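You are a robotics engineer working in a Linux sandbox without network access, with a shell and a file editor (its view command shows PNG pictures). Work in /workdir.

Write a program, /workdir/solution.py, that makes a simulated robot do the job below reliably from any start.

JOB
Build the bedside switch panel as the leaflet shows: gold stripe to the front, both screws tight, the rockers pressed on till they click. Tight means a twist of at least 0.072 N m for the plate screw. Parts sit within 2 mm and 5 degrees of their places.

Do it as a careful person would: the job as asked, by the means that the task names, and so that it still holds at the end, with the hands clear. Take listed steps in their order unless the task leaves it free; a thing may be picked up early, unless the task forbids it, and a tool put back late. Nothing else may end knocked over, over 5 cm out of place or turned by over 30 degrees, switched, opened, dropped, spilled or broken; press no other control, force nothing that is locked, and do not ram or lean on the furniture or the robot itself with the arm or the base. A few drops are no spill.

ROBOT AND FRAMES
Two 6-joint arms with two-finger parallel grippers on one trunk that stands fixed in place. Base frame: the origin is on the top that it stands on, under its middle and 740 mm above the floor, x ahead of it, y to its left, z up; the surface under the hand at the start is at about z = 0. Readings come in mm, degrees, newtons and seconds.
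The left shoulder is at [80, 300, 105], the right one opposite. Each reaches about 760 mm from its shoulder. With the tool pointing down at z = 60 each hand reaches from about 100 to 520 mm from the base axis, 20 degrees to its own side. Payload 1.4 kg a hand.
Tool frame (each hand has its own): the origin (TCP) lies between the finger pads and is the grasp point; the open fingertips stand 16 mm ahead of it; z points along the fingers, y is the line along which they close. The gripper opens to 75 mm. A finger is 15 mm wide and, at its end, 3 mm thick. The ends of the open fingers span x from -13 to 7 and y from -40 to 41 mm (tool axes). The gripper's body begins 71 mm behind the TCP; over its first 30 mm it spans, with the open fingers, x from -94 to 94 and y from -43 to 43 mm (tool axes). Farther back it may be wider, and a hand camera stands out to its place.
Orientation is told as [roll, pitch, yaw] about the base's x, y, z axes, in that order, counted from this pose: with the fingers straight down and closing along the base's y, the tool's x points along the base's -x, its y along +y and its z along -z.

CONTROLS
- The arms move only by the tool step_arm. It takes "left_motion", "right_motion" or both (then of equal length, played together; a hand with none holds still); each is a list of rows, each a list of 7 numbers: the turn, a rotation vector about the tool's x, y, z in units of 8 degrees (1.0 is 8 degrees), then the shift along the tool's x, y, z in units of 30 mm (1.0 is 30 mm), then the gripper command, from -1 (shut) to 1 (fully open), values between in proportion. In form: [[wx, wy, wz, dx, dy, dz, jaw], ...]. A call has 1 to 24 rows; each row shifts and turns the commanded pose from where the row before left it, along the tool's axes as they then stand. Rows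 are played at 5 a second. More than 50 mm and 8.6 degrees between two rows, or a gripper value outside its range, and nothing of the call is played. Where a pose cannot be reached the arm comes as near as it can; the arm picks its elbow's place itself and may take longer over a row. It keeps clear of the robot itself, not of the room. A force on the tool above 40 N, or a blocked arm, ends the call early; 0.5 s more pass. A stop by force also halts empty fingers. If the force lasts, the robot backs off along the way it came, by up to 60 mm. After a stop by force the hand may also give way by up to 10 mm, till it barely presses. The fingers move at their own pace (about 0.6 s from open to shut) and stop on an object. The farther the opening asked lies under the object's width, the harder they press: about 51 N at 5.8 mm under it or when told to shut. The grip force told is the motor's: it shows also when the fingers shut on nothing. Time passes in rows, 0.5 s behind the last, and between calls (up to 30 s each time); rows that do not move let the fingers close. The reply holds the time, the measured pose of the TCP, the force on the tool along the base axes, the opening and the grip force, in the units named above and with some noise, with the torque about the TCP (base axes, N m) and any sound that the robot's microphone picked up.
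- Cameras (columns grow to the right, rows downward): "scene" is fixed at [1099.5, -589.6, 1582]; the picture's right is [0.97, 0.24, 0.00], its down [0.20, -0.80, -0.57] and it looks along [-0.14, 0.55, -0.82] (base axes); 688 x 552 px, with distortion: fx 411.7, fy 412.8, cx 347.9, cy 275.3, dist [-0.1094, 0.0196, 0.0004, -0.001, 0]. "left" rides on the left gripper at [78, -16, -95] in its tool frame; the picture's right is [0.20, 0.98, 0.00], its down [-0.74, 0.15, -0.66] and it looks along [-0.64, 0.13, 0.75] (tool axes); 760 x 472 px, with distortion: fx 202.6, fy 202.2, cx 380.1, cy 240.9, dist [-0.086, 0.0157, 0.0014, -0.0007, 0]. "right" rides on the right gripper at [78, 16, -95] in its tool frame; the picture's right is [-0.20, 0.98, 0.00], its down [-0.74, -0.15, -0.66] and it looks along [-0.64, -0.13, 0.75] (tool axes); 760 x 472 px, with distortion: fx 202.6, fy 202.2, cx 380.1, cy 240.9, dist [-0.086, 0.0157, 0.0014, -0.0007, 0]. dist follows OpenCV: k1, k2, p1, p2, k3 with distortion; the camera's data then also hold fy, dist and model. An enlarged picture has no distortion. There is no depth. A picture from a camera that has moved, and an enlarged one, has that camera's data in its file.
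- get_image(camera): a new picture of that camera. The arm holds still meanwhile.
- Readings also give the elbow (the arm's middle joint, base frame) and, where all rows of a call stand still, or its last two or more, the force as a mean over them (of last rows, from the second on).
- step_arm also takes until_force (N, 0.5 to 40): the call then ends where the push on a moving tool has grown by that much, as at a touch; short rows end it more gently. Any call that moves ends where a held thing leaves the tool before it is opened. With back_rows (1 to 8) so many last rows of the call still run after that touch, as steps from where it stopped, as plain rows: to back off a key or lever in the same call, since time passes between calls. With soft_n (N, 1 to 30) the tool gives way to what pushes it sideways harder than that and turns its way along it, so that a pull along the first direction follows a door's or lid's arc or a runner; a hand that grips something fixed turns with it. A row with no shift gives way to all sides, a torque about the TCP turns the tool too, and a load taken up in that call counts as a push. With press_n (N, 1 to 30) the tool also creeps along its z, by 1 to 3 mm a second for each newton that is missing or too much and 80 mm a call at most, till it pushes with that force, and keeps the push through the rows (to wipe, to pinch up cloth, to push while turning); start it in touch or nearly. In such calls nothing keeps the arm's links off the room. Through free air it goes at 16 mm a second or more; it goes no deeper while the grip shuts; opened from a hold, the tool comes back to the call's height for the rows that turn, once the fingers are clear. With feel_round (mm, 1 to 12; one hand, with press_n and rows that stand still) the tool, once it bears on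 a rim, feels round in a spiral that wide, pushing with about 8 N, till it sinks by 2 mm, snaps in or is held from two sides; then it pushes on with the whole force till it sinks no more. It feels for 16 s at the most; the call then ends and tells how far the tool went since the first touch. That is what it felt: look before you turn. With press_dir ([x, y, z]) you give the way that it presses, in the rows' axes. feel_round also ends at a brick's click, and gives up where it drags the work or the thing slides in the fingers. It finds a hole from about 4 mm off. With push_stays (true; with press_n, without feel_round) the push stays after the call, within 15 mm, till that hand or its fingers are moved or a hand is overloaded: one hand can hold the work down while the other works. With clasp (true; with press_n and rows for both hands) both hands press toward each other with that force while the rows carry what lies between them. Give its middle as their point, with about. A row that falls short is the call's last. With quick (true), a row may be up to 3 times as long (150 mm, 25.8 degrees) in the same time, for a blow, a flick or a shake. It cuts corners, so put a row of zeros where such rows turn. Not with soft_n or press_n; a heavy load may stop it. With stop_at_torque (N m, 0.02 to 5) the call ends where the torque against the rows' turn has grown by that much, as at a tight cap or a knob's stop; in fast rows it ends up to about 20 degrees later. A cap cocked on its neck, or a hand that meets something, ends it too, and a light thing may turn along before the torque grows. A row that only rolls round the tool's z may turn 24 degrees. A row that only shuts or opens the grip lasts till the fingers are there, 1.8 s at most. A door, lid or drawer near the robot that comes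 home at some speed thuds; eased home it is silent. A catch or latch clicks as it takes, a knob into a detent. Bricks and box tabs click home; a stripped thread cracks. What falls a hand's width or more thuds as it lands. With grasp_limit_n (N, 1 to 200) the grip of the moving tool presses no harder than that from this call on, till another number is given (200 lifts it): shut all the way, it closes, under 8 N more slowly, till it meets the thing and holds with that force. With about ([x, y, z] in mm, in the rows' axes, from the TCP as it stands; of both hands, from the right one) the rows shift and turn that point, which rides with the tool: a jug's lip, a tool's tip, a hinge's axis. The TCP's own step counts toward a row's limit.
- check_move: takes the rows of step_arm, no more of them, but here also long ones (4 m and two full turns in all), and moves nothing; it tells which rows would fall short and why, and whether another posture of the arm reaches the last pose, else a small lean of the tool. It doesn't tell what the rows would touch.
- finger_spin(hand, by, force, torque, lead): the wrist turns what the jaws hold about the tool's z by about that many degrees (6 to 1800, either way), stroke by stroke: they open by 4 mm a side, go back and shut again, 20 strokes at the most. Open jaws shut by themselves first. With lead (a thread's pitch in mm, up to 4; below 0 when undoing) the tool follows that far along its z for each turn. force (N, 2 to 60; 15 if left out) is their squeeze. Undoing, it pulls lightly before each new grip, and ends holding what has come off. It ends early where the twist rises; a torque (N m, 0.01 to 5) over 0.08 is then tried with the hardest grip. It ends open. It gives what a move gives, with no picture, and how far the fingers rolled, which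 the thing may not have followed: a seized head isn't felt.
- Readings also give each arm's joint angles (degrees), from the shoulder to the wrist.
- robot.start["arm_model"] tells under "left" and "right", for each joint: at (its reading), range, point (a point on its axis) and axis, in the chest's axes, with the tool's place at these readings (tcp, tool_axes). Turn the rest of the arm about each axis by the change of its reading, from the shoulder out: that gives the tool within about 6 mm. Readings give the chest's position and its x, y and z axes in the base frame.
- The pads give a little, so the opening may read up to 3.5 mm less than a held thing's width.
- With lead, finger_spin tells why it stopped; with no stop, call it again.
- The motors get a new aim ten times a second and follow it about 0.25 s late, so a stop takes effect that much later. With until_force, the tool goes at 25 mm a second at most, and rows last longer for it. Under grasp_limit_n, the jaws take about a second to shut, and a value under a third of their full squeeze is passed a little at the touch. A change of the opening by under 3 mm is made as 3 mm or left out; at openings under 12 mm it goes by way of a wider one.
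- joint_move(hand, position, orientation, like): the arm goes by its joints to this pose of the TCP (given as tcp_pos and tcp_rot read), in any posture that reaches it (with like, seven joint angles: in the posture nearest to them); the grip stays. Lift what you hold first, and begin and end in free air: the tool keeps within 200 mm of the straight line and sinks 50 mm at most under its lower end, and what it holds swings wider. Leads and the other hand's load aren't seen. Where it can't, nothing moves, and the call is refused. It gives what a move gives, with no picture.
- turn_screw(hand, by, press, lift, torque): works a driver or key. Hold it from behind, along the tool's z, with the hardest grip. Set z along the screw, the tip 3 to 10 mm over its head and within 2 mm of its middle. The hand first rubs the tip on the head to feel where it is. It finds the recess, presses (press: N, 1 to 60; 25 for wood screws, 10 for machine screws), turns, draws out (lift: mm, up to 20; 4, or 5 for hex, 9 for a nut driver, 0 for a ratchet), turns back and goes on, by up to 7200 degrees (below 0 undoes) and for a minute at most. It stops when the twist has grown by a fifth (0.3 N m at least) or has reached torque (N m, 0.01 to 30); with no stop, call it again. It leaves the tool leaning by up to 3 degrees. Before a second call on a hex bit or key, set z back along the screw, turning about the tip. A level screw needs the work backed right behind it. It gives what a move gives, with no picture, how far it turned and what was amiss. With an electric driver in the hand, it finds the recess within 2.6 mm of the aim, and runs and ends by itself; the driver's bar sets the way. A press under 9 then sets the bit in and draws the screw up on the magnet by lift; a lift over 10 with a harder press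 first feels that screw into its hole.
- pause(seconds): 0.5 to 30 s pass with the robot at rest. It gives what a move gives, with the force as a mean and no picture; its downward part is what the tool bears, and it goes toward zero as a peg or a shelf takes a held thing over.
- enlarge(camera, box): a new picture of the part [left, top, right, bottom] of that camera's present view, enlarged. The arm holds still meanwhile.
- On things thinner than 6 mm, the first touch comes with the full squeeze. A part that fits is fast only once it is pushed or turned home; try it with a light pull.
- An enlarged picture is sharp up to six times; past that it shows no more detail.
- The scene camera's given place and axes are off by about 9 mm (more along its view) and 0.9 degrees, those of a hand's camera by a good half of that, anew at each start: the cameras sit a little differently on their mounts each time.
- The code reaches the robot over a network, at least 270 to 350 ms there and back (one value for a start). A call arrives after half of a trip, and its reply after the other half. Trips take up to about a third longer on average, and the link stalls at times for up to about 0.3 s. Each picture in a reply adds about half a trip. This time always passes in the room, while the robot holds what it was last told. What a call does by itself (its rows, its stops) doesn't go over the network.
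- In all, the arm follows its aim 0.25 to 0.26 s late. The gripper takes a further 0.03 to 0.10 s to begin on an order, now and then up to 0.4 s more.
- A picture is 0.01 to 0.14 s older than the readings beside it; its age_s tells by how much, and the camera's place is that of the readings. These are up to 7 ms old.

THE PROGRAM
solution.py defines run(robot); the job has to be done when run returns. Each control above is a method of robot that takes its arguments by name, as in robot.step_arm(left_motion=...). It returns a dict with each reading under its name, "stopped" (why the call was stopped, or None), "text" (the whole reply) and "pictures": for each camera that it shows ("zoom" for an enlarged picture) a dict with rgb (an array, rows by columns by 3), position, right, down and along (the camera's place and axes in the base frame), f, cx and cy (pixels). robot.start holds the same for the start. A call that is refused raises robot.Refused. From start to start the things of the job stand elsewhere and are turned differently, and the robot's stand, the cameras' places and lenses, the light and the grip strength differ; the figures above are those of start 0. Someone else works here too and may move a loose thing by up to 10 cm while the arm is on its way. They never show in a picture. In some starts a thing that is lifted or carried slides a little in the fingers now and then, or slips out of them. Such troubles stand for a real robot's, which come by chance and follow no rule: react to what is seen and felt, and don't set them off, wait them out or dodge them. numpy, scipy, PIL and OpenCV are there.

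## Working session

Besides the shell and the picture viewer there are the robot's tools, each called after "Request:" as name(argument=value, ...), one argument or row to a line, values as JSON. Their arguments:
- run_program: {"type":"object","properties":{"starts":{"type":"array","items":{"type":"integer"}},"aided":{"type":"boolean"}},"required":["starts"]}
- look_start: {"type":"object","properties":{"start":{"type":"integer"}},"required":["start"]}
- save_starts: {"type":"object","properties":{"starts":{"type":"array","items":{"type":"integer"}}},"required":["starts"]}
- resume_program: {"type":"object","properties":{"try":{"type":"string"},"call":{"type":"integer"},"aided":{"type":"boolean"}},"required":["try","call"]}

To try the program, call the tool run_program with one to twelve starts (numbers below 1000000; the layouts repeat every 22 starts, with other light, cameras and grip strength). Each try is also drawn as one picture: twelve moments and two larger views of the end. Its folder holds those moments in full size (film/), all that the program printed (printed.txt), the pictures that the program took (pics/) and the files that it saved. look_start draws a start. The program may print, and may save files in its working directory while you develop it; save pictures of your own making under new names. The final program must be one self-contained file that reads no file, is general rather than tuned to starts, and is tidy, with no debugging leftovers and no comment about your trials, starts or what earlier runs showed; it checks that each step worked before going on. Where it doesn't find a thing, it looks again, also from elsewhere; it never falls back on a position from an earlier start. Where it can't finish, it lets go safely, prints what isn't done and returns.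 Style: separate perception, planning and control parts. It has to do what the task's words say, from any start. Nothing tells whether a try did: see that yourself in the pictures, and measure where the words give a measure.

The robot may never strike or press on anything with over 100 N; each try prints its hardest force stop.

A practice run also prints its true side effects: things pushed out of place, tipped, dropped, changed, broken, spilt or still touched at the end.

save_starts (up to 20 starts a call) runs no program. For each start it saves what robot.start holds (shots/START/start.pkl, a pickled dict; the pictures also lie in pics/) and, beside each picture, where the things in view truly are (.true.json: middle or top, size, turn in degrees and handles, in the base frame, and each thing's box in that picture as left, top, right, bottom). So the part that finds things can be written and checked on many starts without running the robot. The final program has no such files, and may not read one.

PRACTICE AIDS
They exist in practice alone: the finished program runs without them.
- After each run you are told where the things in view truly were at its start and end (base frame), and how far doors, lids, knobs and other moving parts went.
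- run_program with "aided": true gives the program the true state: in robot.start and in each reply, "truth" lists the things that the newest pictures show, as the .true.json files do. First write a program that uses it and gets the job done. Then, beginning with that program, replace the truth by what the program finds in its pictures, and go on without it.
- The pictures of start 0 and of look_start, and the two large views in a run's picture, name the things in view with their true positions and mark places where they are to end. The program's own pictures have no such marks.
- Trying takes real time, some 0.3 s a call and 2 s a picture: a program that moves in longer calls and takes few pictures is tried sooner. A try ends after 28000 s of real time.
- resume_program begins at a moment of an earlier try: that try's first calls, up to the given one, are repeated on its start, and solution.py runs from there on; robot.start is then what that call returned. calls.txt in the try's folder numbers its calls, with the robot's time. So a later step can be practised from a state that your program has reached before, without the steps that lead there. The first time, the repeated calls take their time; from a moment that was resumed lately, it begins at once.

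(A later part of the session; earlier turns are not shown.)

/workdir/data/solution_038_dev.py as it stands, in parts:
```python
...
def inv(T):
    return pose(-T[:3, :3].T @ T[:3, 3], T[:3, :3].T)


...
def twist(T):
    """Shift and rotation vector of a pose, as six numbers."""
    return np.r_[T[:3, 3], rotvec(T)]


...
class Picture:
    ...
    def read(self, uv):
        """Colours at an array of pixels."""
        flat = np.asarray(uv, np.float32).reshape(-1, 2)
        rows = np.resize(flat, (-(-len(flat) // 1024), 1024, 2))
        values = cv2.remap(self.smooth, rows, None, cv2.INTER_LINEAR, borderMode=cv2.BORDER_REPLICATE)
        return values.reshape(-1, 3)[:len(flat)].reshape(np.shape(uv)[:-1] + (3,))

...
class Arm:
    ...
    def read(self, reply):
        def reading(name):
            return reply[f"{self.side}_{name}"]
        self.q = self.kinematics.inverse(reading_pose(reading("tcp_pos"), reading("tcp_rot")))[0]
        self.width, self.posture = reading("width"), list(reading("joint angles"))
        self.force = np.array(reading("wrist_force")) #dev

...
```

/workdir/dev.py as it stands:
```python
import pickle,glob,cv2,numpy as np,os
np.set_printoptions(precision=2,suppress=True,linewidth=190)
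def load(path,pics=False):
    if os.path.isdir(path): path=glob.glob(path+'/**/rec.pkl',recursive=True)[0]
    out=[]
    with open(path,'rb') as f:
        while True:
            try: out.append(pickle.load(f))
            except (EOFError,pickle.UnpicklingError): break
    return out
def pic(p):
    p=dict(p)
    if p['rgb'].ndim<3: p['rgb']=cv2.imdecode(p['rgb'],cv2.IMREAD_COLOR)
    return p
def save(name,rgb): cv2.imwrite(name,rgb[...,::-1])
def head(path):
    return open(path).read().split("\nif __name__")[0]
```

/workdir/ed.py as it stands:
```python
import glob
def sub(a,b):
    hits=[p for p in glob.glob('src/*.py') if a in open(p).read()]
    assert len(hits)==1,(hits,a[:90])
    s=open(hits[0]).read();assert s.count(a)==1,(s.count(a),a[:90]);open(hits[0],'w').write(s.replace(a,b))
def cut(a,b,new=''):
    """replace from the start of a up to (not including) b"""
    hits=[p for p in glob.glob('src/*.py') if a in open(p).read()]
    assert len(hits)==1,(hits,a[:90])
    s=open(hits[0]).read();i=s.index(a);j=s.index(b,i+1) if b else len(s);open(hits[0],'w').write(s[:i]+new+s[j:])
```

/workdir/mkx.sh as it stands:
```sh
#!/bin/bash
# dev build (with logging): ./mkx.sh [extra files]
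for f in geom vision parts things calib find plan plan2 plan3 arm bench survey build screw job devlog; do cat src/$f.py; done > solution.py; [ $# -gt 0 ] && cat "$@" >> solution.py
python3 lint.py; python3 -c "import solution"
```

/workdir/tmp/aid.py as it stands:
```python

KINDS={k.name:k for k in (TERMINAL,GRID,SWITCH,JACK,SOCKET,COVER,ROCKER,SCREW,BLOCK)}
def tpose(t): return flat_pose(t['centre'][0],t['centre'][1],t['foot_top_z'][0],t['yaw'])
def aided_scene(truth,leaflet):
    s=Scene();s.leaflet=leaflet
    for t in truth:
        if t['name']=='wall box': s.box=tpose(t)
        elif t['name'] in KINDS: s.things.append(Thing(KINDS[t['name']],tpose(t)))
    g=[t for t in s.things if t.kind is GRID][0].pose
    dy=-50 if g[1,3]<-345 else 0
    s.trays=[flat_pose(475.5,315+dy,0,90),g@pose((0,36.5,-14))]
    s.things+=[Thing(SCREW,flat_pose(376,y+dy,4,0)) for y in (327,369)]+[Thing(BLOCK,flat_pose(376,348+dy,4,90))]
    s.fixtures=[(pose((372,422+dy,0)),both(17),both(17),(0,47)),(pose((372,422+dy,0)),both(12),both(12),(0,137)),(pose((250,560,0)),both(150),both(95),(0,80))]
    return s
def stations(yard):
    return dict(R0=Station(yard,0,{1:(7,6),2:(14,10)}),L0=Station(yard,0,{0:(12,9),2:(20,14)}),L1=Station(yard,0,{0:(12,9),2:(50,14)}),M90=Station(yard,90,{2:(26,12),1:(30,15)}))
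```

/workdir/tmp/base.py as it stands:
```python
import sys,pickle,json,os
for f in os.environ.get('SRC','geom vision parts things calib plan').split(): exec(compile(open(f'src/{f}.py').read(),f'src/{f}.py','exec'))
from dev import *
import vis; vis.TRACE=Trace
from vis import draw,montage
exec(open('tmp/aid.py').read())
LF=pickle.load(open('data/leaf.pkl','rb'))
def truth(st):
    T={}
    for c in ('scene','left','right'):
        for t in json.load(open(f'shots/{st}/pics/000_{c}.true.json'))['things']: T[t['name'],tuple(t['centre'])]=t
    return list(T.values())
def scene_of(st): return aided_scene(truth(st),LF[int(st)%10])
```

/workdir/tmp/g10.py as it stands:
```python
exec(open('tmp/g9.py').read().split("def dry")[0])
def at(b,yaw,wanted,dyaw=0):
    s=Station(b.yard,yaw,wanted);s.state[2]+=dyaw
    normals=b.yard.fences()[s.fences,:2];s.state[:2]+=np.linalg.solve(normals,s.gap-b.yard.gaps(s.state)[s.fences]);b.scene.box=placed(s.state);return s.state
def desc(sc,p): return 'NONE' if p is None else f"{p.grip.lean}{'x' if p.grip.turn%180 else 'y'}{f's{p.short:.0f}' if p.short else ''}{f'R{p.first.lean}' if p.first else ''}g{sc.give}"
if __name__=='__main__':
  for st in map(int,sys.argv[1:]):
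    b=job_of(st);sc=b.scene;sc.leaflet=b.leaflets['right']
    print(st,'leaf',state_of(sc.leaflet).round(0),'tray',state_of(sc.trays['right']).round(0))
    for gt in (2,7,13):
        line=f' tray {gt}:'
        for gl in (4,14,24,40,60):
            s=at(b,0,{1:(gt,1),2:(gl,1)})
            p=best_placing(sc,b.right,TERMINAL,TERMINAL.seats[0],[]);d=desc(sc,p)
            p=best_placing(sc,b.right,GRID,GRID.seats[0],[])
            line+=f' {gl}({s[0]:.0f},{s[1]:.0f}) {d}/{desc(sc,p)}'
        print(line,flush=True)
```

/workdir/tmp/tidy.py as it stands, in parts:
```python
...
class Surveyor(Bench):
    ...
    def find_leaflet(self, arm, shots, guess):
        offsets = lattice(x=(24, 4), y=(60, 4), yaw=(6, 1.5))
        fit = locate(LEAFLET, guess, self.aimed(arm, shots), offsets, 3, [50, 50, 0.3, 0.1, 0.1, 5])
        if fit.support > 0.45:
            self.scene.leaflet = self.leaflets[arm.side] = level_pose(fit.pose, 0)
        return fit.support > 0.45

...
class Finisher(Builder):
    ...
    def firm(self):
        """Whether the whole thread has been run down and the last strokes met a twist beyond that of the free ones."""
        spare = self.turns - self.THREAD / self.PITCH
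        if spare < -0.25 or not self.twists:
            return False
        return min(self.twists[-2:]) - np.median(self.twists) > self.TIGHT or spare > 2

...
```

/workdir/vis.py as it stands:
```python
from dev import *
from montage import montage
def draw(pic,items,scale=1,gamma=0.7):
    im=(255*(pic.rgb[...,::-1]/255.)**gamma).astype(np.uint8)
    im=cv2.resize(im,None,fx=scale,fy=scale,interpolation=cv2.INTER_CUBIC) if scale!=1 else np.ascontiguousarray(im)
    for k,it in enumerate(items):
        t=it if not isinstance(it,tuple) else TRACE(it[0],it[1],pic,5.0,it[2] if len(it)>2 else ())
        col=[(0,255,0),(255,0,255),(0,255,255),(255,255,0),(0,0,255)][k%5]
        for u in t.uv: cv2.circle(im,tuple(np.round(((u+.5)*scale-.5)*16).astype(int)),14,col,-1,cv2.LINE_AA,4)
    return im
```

```bash
cd /workdir && ./py - <<'E'
import sys,os,re,glob
os.environ['SRC']='geom vision parts things calib'
exec(open('tmp/base.py').read())
for run in ['110','122','123','131']:
  for n,name,kw,r,w in load('runs/038_start'+run):
    t=str(r.get('text',''))
    if 'hardest' in t.lower():
        print(run,n,[l[:200] for l in t.splitlines() if 'hardest' in l.lower()])
E
```

```text
110 504 ['stops so far: 2, the hardest at 40 N']
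110 505 ['stops so far: 2, the hardest at 40 N']
110 507 ['stops so far: 2, the hardest at 40 N']
110 508 ['stops so far: 2, the hardest at 40 N']
110 509 ['stops so far: 2, the hardest at 40 N']
110 510 ['stops so far: 2, the hardest at 40 N']
110 511 ['stops so far: 2, the hardest at 40 N']
110 512 ['stops so far: 2, the hardest at 40 N']
110 514 ['stops so far: 2, the hardest at 40 N']
110 515 ['stops so far: 2, the hardest at 40 N']
110 517 ['stops so far: 2, the hardest at 40 N']
110 519 ['stops so far: 2, the hardest at 40 N']
110 521 ['stops so far: 2, the hardest at 40 N']
110 522 ['stops so far: 2, the hardest at 40 N']
110 524 ['stops so far: 2, the hardest at 40 N']
110 525 ['stops so far: 2, the hardest at 40 N']
110 527 ['stops so far: 2, the hardest at 40 N']
110 529 ['stops so far: 2, the hardest at 40 N']
110 531 ['stops so far: 2, the hardest at 40 N']
110 532 ['stops so far: 2, the hardest at 40 N']
110 534 ['stops so far: 2, the hardest at 40 N']
110 535 ['stops so far: 2, the hardest at 40 N']
110 537 ['stops so far: 2, the hardest at 40 N']
110 539 ['stops so far: 2, the hardest at 40 N']
110 540 ['stops so far: 2, the hardest at 40 N']
110 542 ['stops so far: 2, the hardest at 40 N']
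110 543 ['stops so far: 2, the hardest at 40 N']
110 545 ['stops so far: 2, the hardest at 40 N']
110 546 ['stops so far: 2, the hardest at 40 N']
110 547 ['stops so far: 2, the hardest at 40 N']
110 548 ['stops so far: 2, the hardest at 40 N']
110 549 ['stops so far: 2, the hardest at 40 N']
110 550 ['stops so far: 2, the hardest at 40 N']
110 551 ['stops so far: 2, the hardest at 40 N']
110 552 ['stops so far: 2, the hardest at 40 N']
110 553 ['stops so far: 2, the hardest at 40 N']
110 554 ['stops so far: 2, the hardest at 40 N']
110 555 ['stops so far: 2, the hardest at 40 N']
110 556 ['stops so far: 2, the hardest at 40 N']
110 557 ['stops so far: 2, the hardest at 40 N']
110 559 ['stops so far: 2, the hardest at 40 N']
110 560 ['stops so far: 2, the hardest at 40 N']
110 562 ['stops so far: 2, the hardest at 40 N']
110 564 ['stops so far: 2, the hardest at 40 N']
110 566 ['stops so far: 2, the hardest at 40 N']
110 567 ['stops so far: 2, the hardest at 40 N']
110 569 ['stops so far: 2, the hardest at 40 N']
110 570 ['stops so far: 2, the hardest at 40 N']
110 571 ['stops so far: 2, the hardest at 40 N']
110 572 ['stops so far: 2, the hardest at 40 N']
110 573 ['stops so far: 2, the hardest at 40 N']
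110 575 ['stops so far: 2, the hardest at 40 N']
110 577 ['stops so far: 2, the hardest at 40 N']
110 578 ['stops so far: 2, the hardest at 40 N']
110 580 ['stops so far: 2, the hardest at 40 N']
110 581 ['stops so far: 2, the hardest at 40 N']
110 582 ['stops so far: 2, the hardest at 40 N']
110 583 ['stops so far: 2, the hardest at 40 N']
110 584 ['stops so far: 2, the hardest at 40 N']
110 585 ['stops so far: 2, the hardest at 40 N']
110 586 ['stops so far: 2, the hardest at 40 N']
110 587 ['stops so far: 2, the hardest at 40 N']
110 588 ['stops so far: 2, the hardest at 40 N']
110 589 ['stops so far: 2, the hardest at 40 N']
110 590 ['stops so far: 2, the hardest at 40 N']
110 592 ['stops so far: 2, the hardest at 40 N']
110 593 ['stops so far: 2, the hardest at 40 N']
110 594 ['stops so far: 2, the hardest at 40 N']
110 595 ['stops so far: 2, the hardest at 40 N']
110 596 ['stops so far: 2, the hardest at 40 N']
110 597 ['stops so far: 2, the hardest at 40 N']
110 598 ['stops so far: 2, the hardest at 40 N']
110 599 ['stops so far: 2, the hardest at 40 N']
110 600 ['stops so far: 2, the hardest at 40 N']
110 601 ['stops so far: 2, the hardest at 40 N']
110 602 ['stops so far: 2, the hardest at 40 N']
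110 603 ['stops so far: 2, the hardest at 40 N']
110 604 ['stops so far: 2, the hardest at 40 N']
110 605 ['stops so far: 2, the hardest at 40 N']
110 606 ['stops so far: 2, the hardest at 40 N']
110 607 ['stops so far: 2, the hardest at 40 N']
110 608 ['stops so far: 2, the hardest at 40 N']
110 609 ['stops so far: 2, the hardest at 40 N']
110 610 ['stops so far: 2, the hardest at 40 N']
110 611 ['stops so far: 2, the hardest at 40 N']
110 612 ['stops so far: 2, the hardest at 40 N']
110 614 ['stops so far: 2, the hardest at 40 N']
110 615 ['stops so far: 2, the hardest at 40 N']
110 616 ['stops so far: 2, the hardest at 40 N']
110 617 ['stops so far: 2, the hardest at 40 N']
110 618 ['stops so far: 2, the hardest at 40 N']
110 619 ['stops so far: 2, the hardest at 40 N']
110 620 ['stops so far: 2, the hardest at 40 N']
110 621 ['stops so far: 2, the hardest at 40 N']
110 622 ['stops so far: 2, the hardest at 40 N']
110 623 ['stops so far: 2, the hardest at 40 N']
110 624 ['stops so far: 2, the hardest at 40 N']
110 625 ['stops so far: 2, the hardest at 40 N']
110 626 ['stops so far: 2, the hardest at 40 N']
110 627 ['stops so far: 2, the hardest at 40 N']
110 628 ['stops so far: 2, the hardest at 40 N']
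110 629 ['stops so far: 2, the hardest at 40 N']
110 630 ['stops so far: 2, the hardest at 40 N']
110 631 ['stops so far: 2, the hardest at 40 N']
110 632 ['stops so far: 2, the hardest at 40 N']
110 633 ['stops so far: 2, the hardest at 40 N']
110 634 ['stops so far: 2, the hardest at 40 N']
110 635 ['stops so far: 2, the hardest at 40 N']
110 636 ['stops so far: 2, the hardest at 40 N']
110 637 ['stops so far: 2, the hardest at 40 N']
110 639 ['stops so far: 2, the hardest at 40 N']
110 640 ['stops so far: 2, the hardest at 40 N']
110 641 ['stops so far: 2, the hardest at 40 N']
110 642 ['stops so far: 2, the hardest at 40 N']
110 643 ['stops so far: 2, the hardest at 40 N']
110 644 ['stops so far: 2, the hardest at 40 N']
110 645 ['stops so far: 2, the hardest at 40 N']
110 646 ['stops so far: 2, the hardest at 40 N']
110 647 ['stops so far: 2, the hardest at 40 N']
110 648 ['stops so far: 2, the hardest at 40 N']
110 649 ['stops so far: 2, the hardest at 40 N']
110 650 ['stops so far: 2, the hardest at 40 N']
110 651 ['stops so far: 2, the hardest at 40 N']
110 652 ['stops so far: 2, the hardest at 40 N']
110 653 ['stops so far: 2, the hardest at 40 N']
110 654 ['stops so far: 2, the hardest at 40 N']
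110 655 ['stops so far: 2, the hardest at 40 N']
110 656 ['stops so far: 2, the hardest at 40 N']
110 657 ['stops so far: 2, the hardest at 40 N']
110 658 ['stops so far: 2, the hardest at 40 N']
110 660 ['stops so far: 2, the hardest at 40 N']
110 661 ['stops so far: 2, the hardest at 40 N']
110 662 ['stops so far: 2, the hardest at 40 N']
110 663 ['stops so far: 2, the hardest at 40 N']
110 664 ['stops so far: 2, the hardest at 40 N']
110 665 ['stops so far: 2, the hardest at 40 N']
110 666 ['stops so far: 2, the hardest at 40 N']
110 667 ['stops so far: 2, the hardest at 40 N']
110 668 ['stops so far: 2, the hardest at 40 N']
110 669 ['stops so far: 2, the hardest at 40 N']
110 670 ['stops so far: 2, the hardest at 40 N']
110 671 ['stops so far: 2, the hardest at 40 N']
110 672 ['stops so far: 2, the hardest at 40 N']
110 673 ['stops so far: 2, the hardest at 40 N']
110 674 ['stops so far: 2, the hardest at 40 N']
110 675 ['stops so far: 2, the hardest at 40 N']
110 676 ['stops so far: 2, the hardest at 40 N']
110 677 ['stops so far: 2, the hardest at 40 N']
110 678 ['stops so far: 2, the hardest at 40 N']
110 679 ['stops so far: 2, the hardest at 40 N']
110 680 ['stops so far: 2, the hardest at 40 N']
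110 681 ['stops so far: 2, the hardest at 40 N']
110 683 ['stops so far: 2, the hardest at 40 N']
110 684 ['stops so far: 2, the hardest at 40 N']
110 685 ['stops so far: 2, the hardest at 40 N']
110 686 ['stops so far: 2, the hardest at 40 N']
110 687 ['stops so far: 2, the hardest at 40 N']
110 688 ['stops so far: 2, the hardest at 40 N']
110 689 ['stops so far: 2, the hardest at 40 N']
110 690 ['stops so far: 2, the hardest at 40 N']
110 691 ['stops so far: 2, the hardest at 40 N']
110 692 ['stops so far: 2, the hardest at 40 N']
110 693 ['stops so far: 2, the hardest at 40 N']
110 694 ['stops so far: 2, the hardest at 40 N']
110 695 ['stops so far: 2, the hardest at 40 N']
110 696 ['stops so far: 2, the hardest at 40 N']
110 698 ['stops so far: 2, the hardest at 40 N']
110 699 ['stops so far: 2, the hardest at 40 N']
110 700 ['stops so far: 2, the hardest at 40 N']
110 702 ['stops so far: 2, the hardest at 40 N']
110 703 ['stops so far: 2, the hardest at 40 N']
110 704 ['stops so far: 2, the hardest at 40 N']
110 705 ['stops so far: 2, the hardest at 40 N']
110 706 ['stops so far: 2, the hardest at 40 N']
110 707 ['stops so far: 2, the hardest at 40 N']
110 708 ['stops so far: 2, the hardest at 40 N']
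110 709 ['stops so far: 2, the hardest at 40 N']
110 710 ['stops so far: 2, the hardest at 40 N']
110 712 ['stops so far: 2, the hardest at 40 N']
110 713 ['stops so far: 2, the hardest at 40 N']
110 714 ['stops so far: 2, the hardest at 40 N']
110 715 ['stops so far: 2, the hardest at 40 N']
110 716 ['stops so far: 2, the hardest at 40 N']
110 717 ['stops so far: 2, the hardest at 40 N']
110 718 ['stops so far: 2, the hardest at 40 N']
110 719 ['stops so far: 2, the hardest at 40 N']
110 720 ['stops so far: 2, the hardest at 40 N']
110 722 ['stops so far: 2, the hardest at 40 N']
110 723 ['stops so far: 2, the hardest at 40 N']
110 724 ['stops so far: 2, the hardest at 40 N']
110 725 ['stops so far: 2, the hardest at 40 N']
110 726 ['stops so far: 2, the hardest at 40 N']
110 727 ['stops so far: 2, the hardest at 40 N']
110 728 ['stops so far: 2, the hardest at 40 N']
110 730 ['stops so far: 2, the hardest at 40 N']
110 731 ['stops so far: 2, the hardest at 40 N']
110 732 ['stops so far: 2, the hardest at 40 N']
110 733 ['stops so far: 2, the hardest at 40 N']
110 734 ['stops so far: 2, the hardest at 40 N']
110 735 ['stops so far: 2, the hardest at 40 N']
110 736 ['stops so far: 2, the hardest at 40 N']
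110 737 ['stops so far: 2, the hardest at 40 N']
110 738 ['stops so far: 2, the hardest at 40 N']
110 740 ['stops so far: 2, the hardest at 40 N']
110 741 ['stops so far: 2, the hardest at 40 N']
110 742 ['stops so far: 2, the hardest at 40 N']
110 743 ['stops so far: 2, the hardest at 40 N']
110 744 ['stops so far: 2, the hardest at 40 N']
110 745 ['stops so far: 2, the hardest at 40 N']
110 746 ['stops so far: 2, the hardest at 40 N']
110 747 ['stops so far: 2, the hardest at 40 N']
110 749 ['stops so far: 2, the hardest at 40 N']
110 750 ['stops so far: 2, the hardest at 40 N']
110 751 ['stops so far: 2, the hardest at 40 N']
110 753 ['stops so far: 2, the hardest at 40 N']
110 754 ['stops so far: 2, the hardest at 40 N']
110 756 ['stops so far: 2, the hardest at 40 N']
110 757 ['stops so far: 2, the hardest at 40 N']
110 758 ['stops so far: 2, the hardest at 40 N']
110 759 ['stops so far: 2, the hardest at 40 N']
110 760 ['stops so far: 2, the hardest at 40 N']
110 761 ['stops so far: 2, the hardest at 40 N']
110 763 ['stops so far: 2, the hardest at 40 N']
110 764 ['stops so far: 2, the hardest at 40 N']
110 766 ['stops so far: 2, the hardest at 40 N']
110 767 ['stops so far: 2, the hardest at 40 N']
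110 768 ['stops so far: 2, the hardest at 40 N']
110 769 ['stops so far: 2, the hardest at 40 N']
110 771 ['stops so far: 2, the hardest at 40 N']
110 772 ['stops so far: 2, the hardest at 40 N']
110 773 ['stops so far: 2, the hardest at 40 N']
110 774 ['stops so far: 2, the hardest at 40 N']
110 775 ['stops so far: 2, the hardest at 40 N']
110 776 ['stops so far: 2, the hardest at 40 N']
110 777 ['stops so far: 2, the hardest at 40 N']
110 779 ['stops so far: 2, the hardest at 40 N']
110 780 ['stops so far: 2, the hardest at 40 N']
110 781 ['stops so far: 2, the hardest at 40 N']
110 782 ['stops so far: 2, the hardest at 40 N']
110 783 ['stops so far: 2, the hardest at 40 N']
110 784 ['stops so far: 2, the hardest at 40 N']
110 785 ['stops so far: 2, the hardest at 40 N']
110 786 ['stops so far: 2, the hardest at 40 N']
110 787 ['stops so far: 2, the hardest at 40 N']
110 788 ['stops so far: 2, the hardest at 40 N']
110 789 ['stops so far: 2, the hardest at 40 N']
110 790 ['stops so far: 2, the hardest at 40 N']
110 791 ['stops so far: 2, the hardest at 40 N']
110 792 ['stops so far: 2, the hardest at 40 N']
110 793 ['stops so far: 2, the hardest at 40 N']
110 794 ['stops so far: 2, the hardest at 40 N']
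110 795 ['stops so far: 2, the hardest at 40 N']
110 796 ['stops so far: 2, the hardest at 40 N']
110 797 ['stops so far: 2, the hardest at 40 N']
110 798 ['stops so far: 2, the hardest at 40 N']
110 799 ['stops so far: 2, the hardest at 40 N']
110 800 ['stops so far: 2, the hardest at 40 N']
110 801 ['stops so far: 2, the hardest at 40 N']
110 802 ['stops so far: 2, the hardest at 40 N']
110 804 ['stops so far: 2, the hardest at 40 N']
110 805 ['stops so far: 2, the hardest at 40 N']
110 806 ['stops so far: 2, the hardest at 40 N']
110 807 ['stops so far: 2, the hardest at 40 N']
110 808 ['stops so far: 2, the hardest at 40 N']
110 809 ['stops so far: 2, the hardest at 40 N']
110 810 ['stops so far: 2, the hardest at 40 N']
110 811 ['stops so far: 2, the hardest at 40 N']
110 812 ['stops so far: 2, the hardest at 40 N']
110 813 ['stops so far: 2, the hardest at 40 N']
110 814 ['stops so far: 2, the hardest at 40 N']
110 815 ['stops so far: 2, the hardest at 40 N']
110 816 ['stops so far: 2, the hardest at 40 N']
110 817 ['stops so far: 2, the hardest at 40 N']
110 818 ['stops so far: 2, the hardest at 40 N']
110 819 ['stops so far: 2, the hardest at 40 N']
110 820 ['stops so far: 2, the hardest at 40 N']
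110 821 ['stops so far: 2, the hardest at 40 N']
110 822 ['stops so far: 2, the hardest at 40 N']
110 823 ['stops so far: 2, the hardest at 40 N']
110 824 ['stops so far: 2, the hardest at 40 N']
110 825 ['stops so far: 2, the hardest at 40 N']
110 826 ['stops so far: 2, the hardest at 40 N']
110 827 ['stops so far: 2, the hardest at 40 N']
110 828 ['stops so far: 2, the hardest at 40 N']
110 830 ['stops so far: 2, the hardest at 40 N']
110 831 ['stops so far: 2, the hardest at 40 N']
110 832 ['stops so far: 2, the hardest at 40 N']
110 833 ['stops so far: 2, the hardest at 40 N']
110 834 ['stops so far: 2, the hardest at 40 N']
110 835 ['stops so far: 2, the hardest at 40 N']
110 836 ['stops so far: 2, the hardest at 40 N']
110 837 ['stops so far: 2, the hardest at 40 N']
110 838 ['stops so far: 2, the hardest at 40 N']
110 839 ['stops so far: 2, the hardest at 40 N']
110 840 ['stops so far: 2, the hardest at 40 N']
110 841 ['stops so far: 2, the hardest at 40 N']
110 842 ['stops so far: 2, the hardest at 40 N']
110 843 ['stops so far: 2, the hardest at 40 N']
110 844 ['stops so far: 2, the hardest at 40 N']
110 845 ['stops so far: 2, the hardest at 40 N']
110 846 ['stops so far: 2, the hardest at 40 N']
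110 847 ['stops so far: 2, the hardest at 40 N']
110 848 ['stops so far: 2, the hardest at 40 N']
110 849 ['stops so far: 2, the hardest at 40 N']
110 850 ['stops so far: 2, the hardest at 40 N']
110 851 ['stops so far: 2, the hardest at 40 N']
110 852 ['stops so far: 2, the hardest at 40 N']
< truncated lines 308-1750 >
... hardest at 40 N']
131 707 ['stops so far: 1, the hardest at 40 N']
131 708 ['stops so far: 1, the hardest at 40 N']
131 709 ['stops so far: 1, the hardest at 40 N']
131 710 ['stops so far: 1, the hardest at 40 N']
131 711 ['stops so far: 1, the hardest at 40 N']
131 713 ['stops so far: 1, the hardest at 40 N']
131 714 ['stops so far: 1, the hardest at 40 N']
131 715 ['stops so far: 1, the hardest at 40 N']
131 716 ['stops so far: 1, the hardest at 40 N']
131 717 ['stops so far: 1, the hardest at 40 N']
131 718 ['stops so far: 1, the hardest at 40 N']
131 719 ['stops so far: 1, the hardest at 40 N']
131 720 ['stops so far: 1, the hardest at 40 N']
131 721 ['stops so far: 1, the hardest at 40 N']
131 722 ['stops so far: 1, the hardest at 40 N']
131 724 ['stops so far: 1, the hardest at 40 N']
131 725 ['stops so far: 1, the hardest at 40 N']
131 726 ['stops so far: 1, the hardest at 40 N']
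131 728 ['stops so far: 1, the hardest at 40 N']
131 730 ['stops so far: 1, the hardest at 40 N']
131 731 ['stops so far: 1, the hardest at 40 N']
131 732 ['stops so far: 1, the hardest at 40 N']
131 733 ['stops so far: 1, the hardest at 40 N']
131 734 ['stops so far: 1, the hardest at 40 N']
131 735 ['stops so far: 1, the hardest at 40 N']
131 737 ['stops so far: 1, the hardest at 40 N']
131 738 ['stops so far: 1, the hardest at 40 N']
131 740 ['stops so far: 1, the hardest at 40 N']
131 741 ['stops so far: 1, the hardest at 40 N']
131 743 ['stops so far: 1, the hardest at 40 N']
131 744 ['stops so far: 1, the hardest at 40 N']
131 745 ['stops so far: 1, the hardest at 40 N']
131 746 ['stops so far: 1, the hardest at 40 N']
131 747 ['stops so far: 1, the hardest at 40 N']
131 748 ['stops so far: 1, the hardest at 40 N']
131 749 ['stops so far: 1, the hardest at 40 N']
131 750 ['stops so far: 1, the hardest at 40 N']
131 751 ['stops so far: 1, the hardest at 40 N']
131 753 ['stops so far: 1, the hardest at 40 N']
131 754 ['stops so far: 1, the hardest at 40 N']
131 755 ['stops so far: 1, the hardest at 40 N']
131 756 ['stops so far: 1, the hardest at 40 N']
131 757 ['stops so far: 1, the hardest at 40 N']
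131 758 ['stops so far: 1, the hardest at 40 N']
131 759 ['stops so far: 1, the hardest at 40 N']
131 760 ['stops so far: 1, the hardest at 40 N']
131 761 ['stops so far: 1, the hardest at 40 N']
131 762 ['stops so far: 1, the hardest at 40 N']
131 763 ['stops so far: 1, the hardest at 40 N']
131 764 ['stops so far: 1, the hardest at 40 N']
131 765 ['stops so far: 1, the hardest at 40 N']
131 766 ['stops so far: 1, the hardest at 40 N']
131 767 ['stops so far: 1, the hardest at 40 N']
131 768 ['stops so far: 1, the hardest at 40 N']
131 769 ['stops so far: 1, the hardest at 40 N']
131 770 ['stops so far: 1, the hardest at 40 N']
131 771 ['stops so far: 1, the hardest at 40 N']
131 772 ['stops so far: 1, the hardest at 40 N']
131 773 ['stops so far: 1, the hardest at 40 N']
131 774 ['stops so far: 1, the hardest at 40 N']
131 775 ['stops so far: 1, the hardest at 40 N']
131 776 ['stops so far: 1, the hardest at 40 N']
131 777 ['stops so far: 1, the hardest at 40 N']
131 778 ['stops so far: 1, the hardest at 40 N']
131 780 ['stops so far: 1, the hardest at 40 N']
131 781 ['stops so far: 1, the hardest at 40 N']
131 782 ['stops so far: 1, the hardest at 40 N']
131 783 ['stops so far: 1, the hardest at 40 N']
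131 784 ['stops so far: 1, the hardest at 40 N']
131 785 ['stops so far: 1, the hardest at 40 N']
131 786 ['stops so far: 1, the hardest at 40 N']
131 787 ['stops so far: 1, the hardest at 40 N']
131 788 ['stops so far: 1, the hardest at 40 N']
131 789 ['stops so far: 1, the hardest at 40 N']
131 790 ['stops so far: 1, the hardest at 40 N']
131 791 ['stops so far: 1, the hardest at 40 N']
131 792 ['stops so far: 1, the hardest at 40 N']
131 793 ['stops so far: 1, the hardest at 40 N']
131 794 ['stops so far: 1, the hardest at 40 N']
131 795 ['stops so far: 1, the hardest at 40 N']
131 796 ['stops so far: 1, the hardest at 40 N']
131 797 ['stops so far: 1, the hardest at 40 N']
131 798 ['stops so far: 1, the hardest at 40 N']
131 799 ['stops so far: 1, the hardest at 40 N']
131 800 ['stops so far: 1, the hardest at 40 N']
131 801 ['stops so far: 1, the hardest at 40 N']
131 802 ['stops so far: 1, the hardest at 40 N']
131 803 ['stops so far: 1, the hardest at 40 N']
131 804 ['stops so far: 1, the hardest at 40 N']
131 805 ['stops so far: 1, the hardest at 40 N']
131 806 ['stops so far: 1, the hardest at 40 N']
131 807 ['stops so far: 1, the hardest at 40 N']
131 809 ['stops so far: 1, the hardest at 40 N']
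131 810 ['stops so far: 1, the hardest at 40 N']
131 811 ['stops so far: 1, the hardest at 40 N']
131 812 ['stops so far: 1, the hardest at 40 N']
131 813 ['stops so far: 1, the hardest at 40 N']
131 814 ['stops so far: 1, the hardest at 40 N']
131 815 ['stops so far: 1, the hardest at 40 N']
131 816 ['stops so far: 1, the hardest at 40 N']
131 817 ['stops so far: 1, the hardest at 40 N']
131 818 ['stops so far: 1, the hardest at 40 N']
131 819 ['stops so far: 1, the hardest at 40 N']
131 820 ['stops so far: 1, the hardest at 40 N']
131 821 ['stops so far: 1, the hardest at 40 N']
131 822 ['stops so far: 1, the hardest at 40 N']
131 823 ['stops so far: 1, the hardest at 40 N']
131 824 ['stops so far: 1, the hardest at 40 N']
131 825 ['stops so far: 1, the hardest at 40 N']
131 826 ['stops so far: 1, the hardest at 40 N']
131 827 ['stops so far: 1, the hardest at 40 N']
131 828 ['stops so far: 1, the hardest at 40 N']
131 829 ['stops so far: 1, the hardest at 40 N']
131 830 ['stops so far: 1, the hardest at 40 N']
131 831 ['stops so far: 1, the hardest at 40 N']
131 832 ['stops so far: 1, the hardest at 40 N']
131 834 ['stops so far: 1, the hardest at 40 N']
131 835 ['stops so far: 1, the hardest at 40 N']
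131 836 ['stops so far: 1, the hardest at 40 N']
131 837 ['stops so far: 1, the hardest at 40 N']
131 838 ['stops so far: 1, the hardest at 40 N']
131 839 ['stops so far: 1, the hardest at 40 N']
131 840 ['stops so far: 1, the hardest at 40 N']
131 841 ['stops so far: 1, the hardest at 40 N']
131 842 ['stops so far: 1, the hardest at 40 N']
131 843 ['stops so far: 1, the hardest at 40 N']
131 844 ['stops so far: 1, the hardest at 40 N']
131 845 ['stops so far: 1, the hardest at 40 N']
131 846 ['stops so far: 1, the hardest at 40 N']
131 847 ['stops so far: 1, the hardest at 40 N']
131 848 ['stops so far: 1, the hardest at 40 N']
131 849 ['stops so far: 1, the hardest at 40 N']
131 850 ['stops so far: 1, the hardest at 40 N']
131 851 ['stops so far: 1, the hardest at 40 N']
131 852 ['stops so far: 1, the hardest at 40 N']
131 853 ['stops so far: 1, the hardest at 40 N']
131 854 ['stops so far: 1, the hardest at 40 N']
131 856 ['stops so far: 1, the hardest at 40 N']
131 857 ['stops so far: 1, the hardest at 40 N']
131 858 ['stops so far: 1, the hardest at 40 N']
131 859 ['stops so far: 1, the hardest at 40 N']
131 860 ['stops so far: 1, the hardest at 40 N']
131 861 ['stops so far: 1, the hardest at 40 N']
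131 862 ['stops so far: 1, the hardest at 40 N']
131 863 ['stops so far: 1, the hardest at 40 N']
131 864 ['stops so far: 1, the hardest at 40 N']
131 865 ['stops so far: 1, the hardest at 40 N']
131 866 ['stops so far: 1, the hardest at 40 N']
131 867 ['stops so far: 1, the hardest at 40 N']
131 868 ['stops so far: 1, the hardest at 40 N']
131 869 ['stops so far: 1, the hardest at 40 N']
131 870 ['stops so far: 1, the hardest at 40 N']
131 871 ['stops so far: 1, the hardest at 40 N']
131 872 ['stops so far: 1, the hardest at 40 N']
131 873 ['stops so far: 1, the hardest at 40 N']
131 874 ['stops so far: 1, the hardest at 40 N']
131 875 ['stops so far: 1, the hardest at 40 N']
131 876 ['stops so far: 1, the hardest at 40 N']
131 877 ['stops so far: 1, the hardest at 40 N']
131 878 ['stops so far: 1, the hardest at 40 N']
131 879 ['stops so far: 1, the hardest at 40 N']
131 881 ['stops so far: 1, the hardest at 40 N']
131 882 ['stops so far: 1, the hardest at 40 N']
131 883 ['stops so far: 1, the hardest at 40 N']
131 884 ['stops so far: 1, the hardest at 40 N']
131 885 ['stops so far: 1, the hardest at 40 N']
131 886 ['stops so far: 1, the hardest at 40 N']
131 887 ['stops so far: 1, the hardest at 40 N']
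131 888 ['stops so far: 1, the hardest at 40 N']
131 889 ['stops so far: 1, the hardest at 40 N']
131 890 ['stops so far: 1, the hardest at 40 N']
131 891 ['stops so far: 1, the hardest at 40 N']
131 892 ['stops so far: 1, the hardest at 40 N']
131 893 ['stops so far: 1, the hardest at 40 N']
131 894 ['stops so far: 1, the hardest at 40 N']
131 896 ['stops so far: 1, the hardest at 40 N']
131 897 ['stops so far: 1, the hardest at 40 N']
131 898 ['stops so far: 1, the hardest at 40 N']
131 900 ['stops so far: 1, the hardest at 40 N']
131 901 ['stops so far: 1, the hardest at 40 N']
131 902 ['stops so far: 1, the hardest at 40 N']
131 903 ['stops so far: 1, the hardest at 40 N']
131 905 ['stops so far: 1, the hardest at 40 N']
131 906 ['stops so far: 1, the hardest at 40 N']
131 908 ['stops so far: 1, the hardest at 40 N']
131 909 ['stops so far: 1, the hardest at 40 N']
131 910 ['stops so far: 1, the hardest at 40 N']
131 911 ['stops so far: 1, the hardest at 40 N']
131 913 ['stops so far: 1, the hardest at 40 N']
131 914 ['stops so far: 1, the hardest at 40 N']
131 915 ['stops so far: 1, the hardest at 40 N']
131 916 ['stops so far: 1, the hardest at 40 N']
131 917 ['stops so far: 1, the hardest at 40 N']
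131 918 ['stops so far: 1, the hardest at 40 N']
131 919 ['stops so far: 1, the hardest at 40 N']
131 920 ['stops so far: 1, the hardest at 40 N']
131 921 ['stops so far: 1, the hardest at 40 N']
131 922 ['stops so far: 1, the hardest at 40 N']
131 923 ['stops so far: 1, the hardest at 40 N']
131 924 ['stops so far: 1, the hardest at 40 N']
131 926 ['stops so far: 1, the hardest at 40 N']
131 927 ['stops so far: 1, the hardest at 40 N']
131 929 ['stops so far: 1, the hardest at 40 N']
131 930 ['stops so far: 1, the hardest at 40 N']
131 931 ['stops so far: 1, the hardest at 40 N']
131 932 ['stops so far: 1, the hardest at 40 N']
131 933 ['stops so far: 1, the hardest at 40 N']
131 934 ['stops so far: 1, the hardest at 40 N']
131 935 ['stops so far: 1, the hardest at 40 N']
131 936 ['stops so far: 1, the hardest at 40 N']
131 938 ['stops so far: 1, the hardest at 40 N']
131 939 ['stops so far: 1, the hardest at 40 N']
131 941 ['stops so far: 1, the hardest at 40 N']
131 942 ['stops so far: 1, the hardest at 40 N']
131 943 ['stops so far: 1, the hardest at 40 N']
131 944 ['stops so far: 1, the hardest at 40 N']
131 946 ['stops so far: 1, the hardest at 40 N']
131 947 ['stops so far: 1, the hardest at 40 N']
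131 948 ['stops so far: 1, the hardest at 40 N']
131 949 ['stops so far: 1, the hardest at 40 N']
131 950 ['stops so far: 1, the hardest at 40 N']
131 951 ['stops so far: 1, the hardest at 40 N']
131 952 ['stops so far: 1, the hardest at 40 N']
131 953 ['stops so far: 1, the hardest at 40 N']
131 954 ['stops so far: 1, the hardest at 40 N']
131 955 ['stops so far: 1, the hardest at 40 N']
131 956 ['stops so far: 1, the hardest at 40 N']
131 957 ['stops so far: 1, the hardest at 40 N']
131 959 ['stops so far: 1, the hardest at 40 N']
131 960 ['stops so far: 1, the hardest at 40 N']
131 962 ['stops so far: 1, the hardest at 40 N']
131 963 ['stops so far: 1, the hardest at 40 N']
131 964 ['stops so far: 1, the hardest at 40 N']
131 965 ['stops so far: 1, the hardest at 40 N']
131 966 ['stops so far: 1, the hardest at 40 N']
131 967 ['stops so far: 1, the hardest at 40 N']
131 969 ['stops so far: 1, the hardest at 40 N']
131 971 ['stops so far: 1, the hardest at 40 N']
131 972 ['stops so far: 1, the hardest at 40 N']
131 973 ['stops so far: 1, the hardest at 40 N']
131 975 ['stops so far: 1, the hardest at 40 N']
131 976 ['stops so far: 1, the hardest at 40 N']
131 977 ['stops so far: 1, the hardest at 40 N']
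131 978 ['stops so far: 1, the hardest at 40 N']
131 979 ['stops so far: 1, the hardest at 40 N']
131 980 ['stops so far: 1, the hardest at 40 N']
131 981 ['stops so far: 1, the hardest at 40 N']
131 982 ['stops so far: 1, the hardest at 40 N']
131 983 ['stops so far: 1, the hardest at 40 N']
131 984 ['stops so far: 1, the hardest at 40 N']
131 985 ['stops so far: 1, the hardest at 40 N']
131 986 ['stops so far: 1, the hardest at 40 N']
131 987 ['stops so far: 1, the hardest at 40 N']
131 988 ['stops so far: 1, the hardest at 40 N']
131 990 ['stops so far: 1, the hardest at 40 N']
131 991 ['stops so far: 1, the hardest at 40 N']
131 993 ['stops so far: 1, the hardest at 40 N']
131 994 ['stops so far: 1, the hardest at 40 N']
131 995 ['stops so far: 1, the hardest at 40 N']
131 996 ['stops so far: 1, the hardest at 40 N']
131 997 ['stops so far: 1, the hardest at 40 N']
131 998 ['stops so far: 1, the hardest at 40 N']
131 1000 ['stops so far: 1, the hardest at 40 N']
131 1002 ['stops so far: 1, the hardest at 40 N']
131 1003 ['stops so far: 1, the hardest at 40 N']
131 1004 ['stops so far: 1, the hardest at 40 N']
131 1005 ['stops so far: 1, the hardest at 40 N']
131 1006 ['stops so far: 1, the hardest at 40 N']
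131 1008 ['stops so far: 1, the hardest at 40 N']
131 1009 ['stops so far: 1, the hardest at 40 N']
131 1010 ['stops so far: 1, the hardest at 40 N']
131 1011 ['stops so far: 1, the hardest at 40 N']
131 1012 ['stops so far: 1, the hardest at 40 N']
131 1013 ['stops so far: 1, the hardest at 40 N']
131 1014 ['stops so far: 1, the hardest at 40 N']
131 1015 ['stops so far: 1, the hardest at 40 N']
131 1016 ['stops so far: 1, the hardest at 40 N']
131 1017 ['stops so far: 1, the hardest at 40 N']
131 1018 ['stops so far: 1, the hardest at 40 N']
131 1020 ['stops so far: 1, the hardest at 40 N']
131 1021 ['stops so far: 1, the hardest at 40 N']
131 1023 ['stops so far: 1, the hardest at 40 N']
131 1024 ['stops so far: 1, the hardest at 40 N']
131 1025 ['stops so far: 1, the hardest at 40 N']
131 1026 ['stops so far: 1, the hardest at 40 N']
131 1028 ['stops so far: 1, the hardest at 40 N']
131 1030 ['stops so far: 1, the hardest at 40 N']
131 1031 ['stops so far: 1, the hardest at 40 N']
131 1033 ['stops so far: 1, the hardest at 40 N']
131 1034 ['stops so far: 1, the hardest at 40 N']
131 1035 ['stops so far: 1, the hardest at 40 N']
131 1036 ['stops so far: 1, the hardest at 40 N']
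131 1037 ['stops so far: 1, the hardest at 40 N']
131 1038 ['stops so far: 1, the hardest at 40 N']
131 1039 ['stops so far: 1, the hardest at 40 N']
131 1040 ['stops so far: 1, the hardest at 40 N']
131 1041 ['stops so far: 1, the hardest at 40 N']
131 1042 ['stops so far: 1, the hardest at 40 N']
131 1043 ['stops so far: 1, the hardest at 40 N']
131 1044 ['stops so far: 1, the hardest at 40 N']
131 1046 ['stops so far: 1, the hardest at 40 N']
131 1047 ['stops so far: 1, the hardest at 40 N']
131 1048 ['stops so far: 1, the hardest at 40 N']
131 1049 ['stops so far: 1, the hardest at 40 N']
```

```bash
cd /workdir && ls data/*.pkl && cat > tmp/k9.py <<'E'
import sys,os
os.environ['SRC']='geom vision parts things calib plan plan2 plan3'
exec(open('tmp/base.py').read())
for f in sys.argv[1:]:
  S=[]
  for run,L in pickle.load(open(f,'rb')):
    for n,name,kw in L:
        if name=='seat' and 'screw' in kw['kind']:
            v=twist(inv(kw['guess'])@kw['fit'])
            S.append((kw['support'],run[-3:],n,np.hypot(*v[:2]),v[5]))
  S.sort()
  a=np.array([s[0] for s in S])
  print(f,len(S),np.percentile(a,[1,5,10,25,50,90]).round(2))
  print(' '.join(f"{s[1]}:{s[2]}({s[0]:.2f},{s[3]:.0f},{s[4]:.0f})" for s in S[:28]))
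  print('far:',' '.join(f"{s[1]}:{s[2]}({s[0]:.2f},{s[3]:.0f},{s[4]:.0f})" for s in S if s[3]>6))
E
./py tmp/k9.py data/notes38.pkl data/notes37.pkl data/notes36.pkl 2>&1 | cut -c1-900
```

```text
data/block.pkl
data/c008_1.pkl
data/c008_3.pkl
data/c008_7.pkl
data/cal30.pkl
data/cal9_0.pkl
data/cal9_1.pkl
data/cal9_2.pkl
data/cal9_3.pkl
data/cal9_4.pkl
data/cal9_5.pkl
data/cal9_6.pkl
data/cal9_7.pkl
data/cal9_8.pkl
data/cal9_9.pkl
data/ck_036_start79_1033.pkl
data/ck_036_start86_683.pkl
data/cmds.pkl
data/heldscrews.pkl
data/lags.pkl
data/leaf.pkl
data/notes35.pkl
data/notes36.pkl
data/notes37.pkl
data/notes38.pkl
data/q35.pkl
data/screwchecks.pkl
data/screwfeat.pkl
data/seq.pkl
data/notes38.pkl 226 [0.48 0.67 0.69 0.72 0.76 0.85]
122:647(0.18,5,-1) 122:670(0.48,4,-0) 122:679(0.48,2,-0) 122:661(0.48,4,0) 122:648(0.51,19,-7) 115:873(0.66,0,-0) 115:816(0.66,1,0) 113:769(0.66,1,-0) 115:840(0.66,0,-0) 115:776(0.67,0,0) 113:839(0.67,0,-0) 113:816(0.67,0,0) 115:913(0.67,0,0) 118:841(0.67,1,0) 115:754(0.67,0,0) 110:765(0.67,2,-0) 115:746(0.67,0,0) 110:770(0.68,1,-0) 113:793(0.68,0,0) 130:798(0.68,0,-0) 130:775(0.69,0,0) 118:871(0.69,0,-0) 130:733(0.69,1,0) 115:534(0.69,1,0) 110:951(0.69,0,0) 110:870(0.69,1,0) 118:901(0.69,1,-0) 127:889(0.69,1,-0)
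far: 122:648(0.51,19,-7) 118:632(0.74,6,1) 111:562(0.86,7,1)
data/notes37.pkl 217 [0.66 0.7  0.72 0.75 0.78 0.85]
t97:547(0.63,1,-0) t97:607(0.66,1,0) t97:640(0.66,0,-0) t90:703(0.66,1,-1) t97:580(0.66,1,-0) t90:710(0.66,0,0) t90:837(0.69,0,-0) 108:742(0.70,0,0) 108:747(0.70,0,0) t90:716(0.70,0,-0) t88:964(0.70,0,0) 108:509(0.70,1,0) 108:735(0.71,0,0) t90:784(0.71,0,0) t97:534(0.71,0,0) t90:756(0.71,0,0) t88:938(0.71,0,-0) t90:731(0.72,1,0) 101:740(0.72,0,0) 108:511(0.72,1,-0) 108:514(0.72,0,-0) t92:963(0.72,1,0) t92:509(0.72,1,-0) t89:693(0.72,0,0) t97:539(0.72,1,-0) t90:771(0.72,0,0) t90:797(0.72,0,-0) t90:814(0.72,0,0)
far: t91:534(0.80,7,1) t89:517(0.85,6,1)
data/notes36.pkl 205 [0.66 0.69 0.71 0.74 0.78 0.87]
t73:497(0.61,2,0) t73:712(0.65,1,0) t72:781(0.66,0,0) t73:504(0.66,1,1) t72:823(0.66,0,0) t72:739(0.67,0,0) t72:712(0.67,0,0) t73:822(0.68,0,0) t72:812(0.69,0,0) t73:859(0.69,0,-0) t87:488(0.69,0,-0) t73:731(0.69,0,0) t73:750(0.69,1,-0) t72:758(0.69,0,-0) t73:787(0.69,0,-0) t72:709(0.69,1,0) t73:693(0.69,0,0) t73:868(0.70,0,-0) t73:695(0.70,0,0) t73:702(0.70,0,-0) t87:734(0.71,1,-0) t87:496(0.71,1,0) t82:468(0.71,2,0) t87:790(0.71,1,-0) t73:690(0.71,1,0) t87:525(0.71,0,0) t79:555(0.71,2,1) t72:720(0.72,2,0)
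far: t80:502(0.79,7,2) t81:519(0.82,6,1)
```

```bash
cd /workdir && ./py - <<'E'
from ed import *
sub("            if fit.support > 0.45:\n                return shot, fit.pose","            if fit.support > 0.44 + reach / 100:\n                return shot, fit.pose")
sub("        return min(self.twists[-2:]) - np.median(self.twists) > self.TIGHT or spare > 2",
    "        recent = self.twists[-2:] if spare > 0.5 else self.twists[-4:]\n        return min(recent) - np.median(self.twists) > self.TIGHT or spare > 2")
E
diff -r src data/src_038 | head -20; cat mk.sh; ./mk.sh tmp/tidy.py | tail -5; wc tmp/tidy.py; grep -n "#" tmp/tidy.py | grep -v "# ====" | cut -c1-170
```

```text
diff -r src/screw.py data/src_038/screw.py
86c86
<             if fit.support > 0.44 + reach / 100:
---
>             if fit.support > 0.45:
188,189c188
<         recent = self.twists[-2:] if spare > 0.5 else self.twists[-4:]
<         return min(recent) - np.median(self.twists) > self.TIGHT or spare > 2
---
>         return min(self.twists[-2:]) - np.median(self.twists) > self.TIGHT or spare > 2
#!/bin/bash
# tidy build: ./mk.sh [out]
out=${1:-solution.py}
for f in geom vision parts things calib find plan plan2 plan3 arm bench survey build screw job; do cat src/$f.py; done | grep -v '#dev$' > $out
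python3 lint.py $out -v; python3 -m py_compile $out; wc $out; awk 'length>140' $out | wc -l; grep -n "dev\|note('" $out
unused local attempt lower_screw
unused local attempt put_leaflet_back
used once: []
  2773  17818 141755 tmp/tidy.py
1
  2773  17818 141755 tmp/tidy.py
16:# Geometry and kinematics (mm and degrees; poses are 4 x 4 matrices)
183:# Perception: pictures, edge models and fitting
523:# The things of the job (origin in the middle of the underside, front toward -y)
675:# The kinds of parts, the ways to hold them, and what is known of the table
779:BIN = (150, 340), (75, 375), (0, 80)  # the corner beside the left tray, in that tray's frame
870:# Perception: calibrating an arm, and fitting things near where they are expected
877:    # Rows: offsets (deg), give (deg per N m), play with the motor's push, play with gravity, base, camera.
1055:# Perception: finding the things on the table
1058:# For each kind: a hue (red and blue against green, as logarithms) and the x's, y's and z at which it shows.
1169:# Planning: clearance, paths and viewpoints
1298:# Planning: moving the box
1317:        # The box stands on its corners and turns by as much as makes them rub the least.
1508:# Planning: grips for fitting the parts and turning the screws
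1627:# Control: one arm with its camera
1648:    FRICTION = np.array([[0.4, 0.42, 0.45, 0.85, 0.8, 0.85], [0, 0.115, 0.11, 0, 0, 0]])  # degrees, and more for each N m
1651:    SUMMED = 8  # calls over which the sum of the rows is trusted
1715:    # ---- pictures
1741:    # ---- commands
1909:# Control: looking at the box and moving it
2059:# Control: getting to know the arms and the table
2238:# Control: taking the parts up and fitting them
2246:    ON_BUTTON = 3.0, 2.5, 2.9  # a rocker is pressed only this near to its seat
2478:# Control: the screws
2588:                # The tip rests on the cover, which shows how far along the line of sight it truly is.
2682:# The job
2685:# Stations for the box: its yaw and its gaps to two of the yard's fences, each with the play allowed.
2691:# The leaflet's steps: the kind of part, which of its seats, the arm and the station.
2702:    ATTEMPTS, PATIENCE = 6, 6000  # for each step; seconds after which a failed step is not tried again
2703:    ELBOW_ROOM = {"right": 24, "left": -18}  # the y at which the leaflet is out of that arm's way
```

```bash
cd /workdir && sed -n 1,60p tmp/tidy.py; grep -n "print(\|open(\|import \|sys\.\|note(" tmp/tidy.py | cut -c1-160
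```

```text
"""Builds the bedside switch panel with two arms and the cameras on their hands.

The arms calibrate themselves on what they see. The right one fits the terminal block, the grid and the cover, the left one
the modules, the screws and the rockers; between these steps the box is brought to where the working arm reaches it upright.
"""

import itertools

import cv2
import numpy as np
from scipy import ndimage
from scipy.spatial import ConvexHull
from scipy.spatial.transform import Rotation

# ======================================================================================
# Geometry and kinematics (mm and degrees; poses are 4 x 4 matrices)
# ======================================================================================

DOWN = np.diag([-1.0, 1.0, -1.0])
X, Y, Z = np.eye(3)


def unit(v):
    return v / (np.linalg.norm(v, axis=-1, keepdims=True) + 1e-12)


def dot(a, b):
    return np.einsum("...i,...i->...", a, b)


def rot(axis, degrees):
    """Rotation matrix about a coordinate axis ('x', 'y' or 'z')."""
    c, s = np.cos(np.radians(degrees)), np.sin(np.radians(degrees))
    i, j = {"x": (1, 2), "y": (2, 0), "z": (0, 1)}[axis]
    R = np.eye(3)
    R[i, i], R[i, j], R[j, i], R[j, j] = c, -s, s, c
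    return R


def from_rotvec(degrees):
    return cv2.Rodrigues(np.radians(np.asarray(degrees, float)))[0]


def rotvec(R):
    return np.degrees(Rotation.from_matrix(R[:3, :3]).as_rotvec())


def pose(p=(0, 0, 0), R=None):
    T = np.eye(4)
    T[:3, 3] = p
    if R is not None:
        T[:3, :3] = R
    return T


def flat_pose(x, y, z, yaw):
    return pose((x, y, z), rot("z", yaw))


def level_pose(T, z):
7:import itertools
9:import cv2
10:import numpy as np
11:from scipy import ndimage
12:from scipy.spatial import ConvexHull
13:from scipy.spatial.transform import Rotation
1657:        self.note(robot.start)
1671:    def note(self, reply):
1751:            self.note(self.robot.joint_move(hand=self.side, position=T[:3, 3].tolist(),
1769:            self.note(self.robot.step_arm(**{f"{self.side}_motion": part.tolist()}, **options))
2742:                print(f"{kind.name}: {trouble}")
2771:            print(f"Stopped: {trouble}.")
2773:    print(f"Not done: {', '.join(left)}." if left else "The panel is built.")
```

```bash
cd /workdir && awk 'length>140 {print NR": "$0}' tmp/tidy.py; ./mkx.sh >/dev/null 2>&1; timeout 400 ./py tmp/mock.py 15 3 0.05 2>&1 | tail -3 | cut -c1-400
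```

```text
2066:     POSTURES = np.array([(40, 13, 91, 66, 120, -108), (-5, 18, 70, 78, 79, -14), (-4, 26, 68, 58, 60, 106), (-30, 17, 81, 76, 71, 97)], float)
sw363 sw406 sw428 te454 so478 526 cover plate: the box is not where it was
co587 sc744 sc934 sw963 sw990 sw1017 sw1043 sw1069 
left 0 calls 1073 rows 6679 {'box': 27, 'slide': 2, 'find': 14, 'stock': 7, 'drag': 6, 'choice': 19, 'sight': 33, 'land': 74, 'held': 69, 'seat': 54, 'insert': 17, 'check': 30, 'facing': 4, 'misgrip': 3, 'spin': 2, 'screwpick': 2, 'stroke': 30, 'push': 5, 'press': 5} 67s
```

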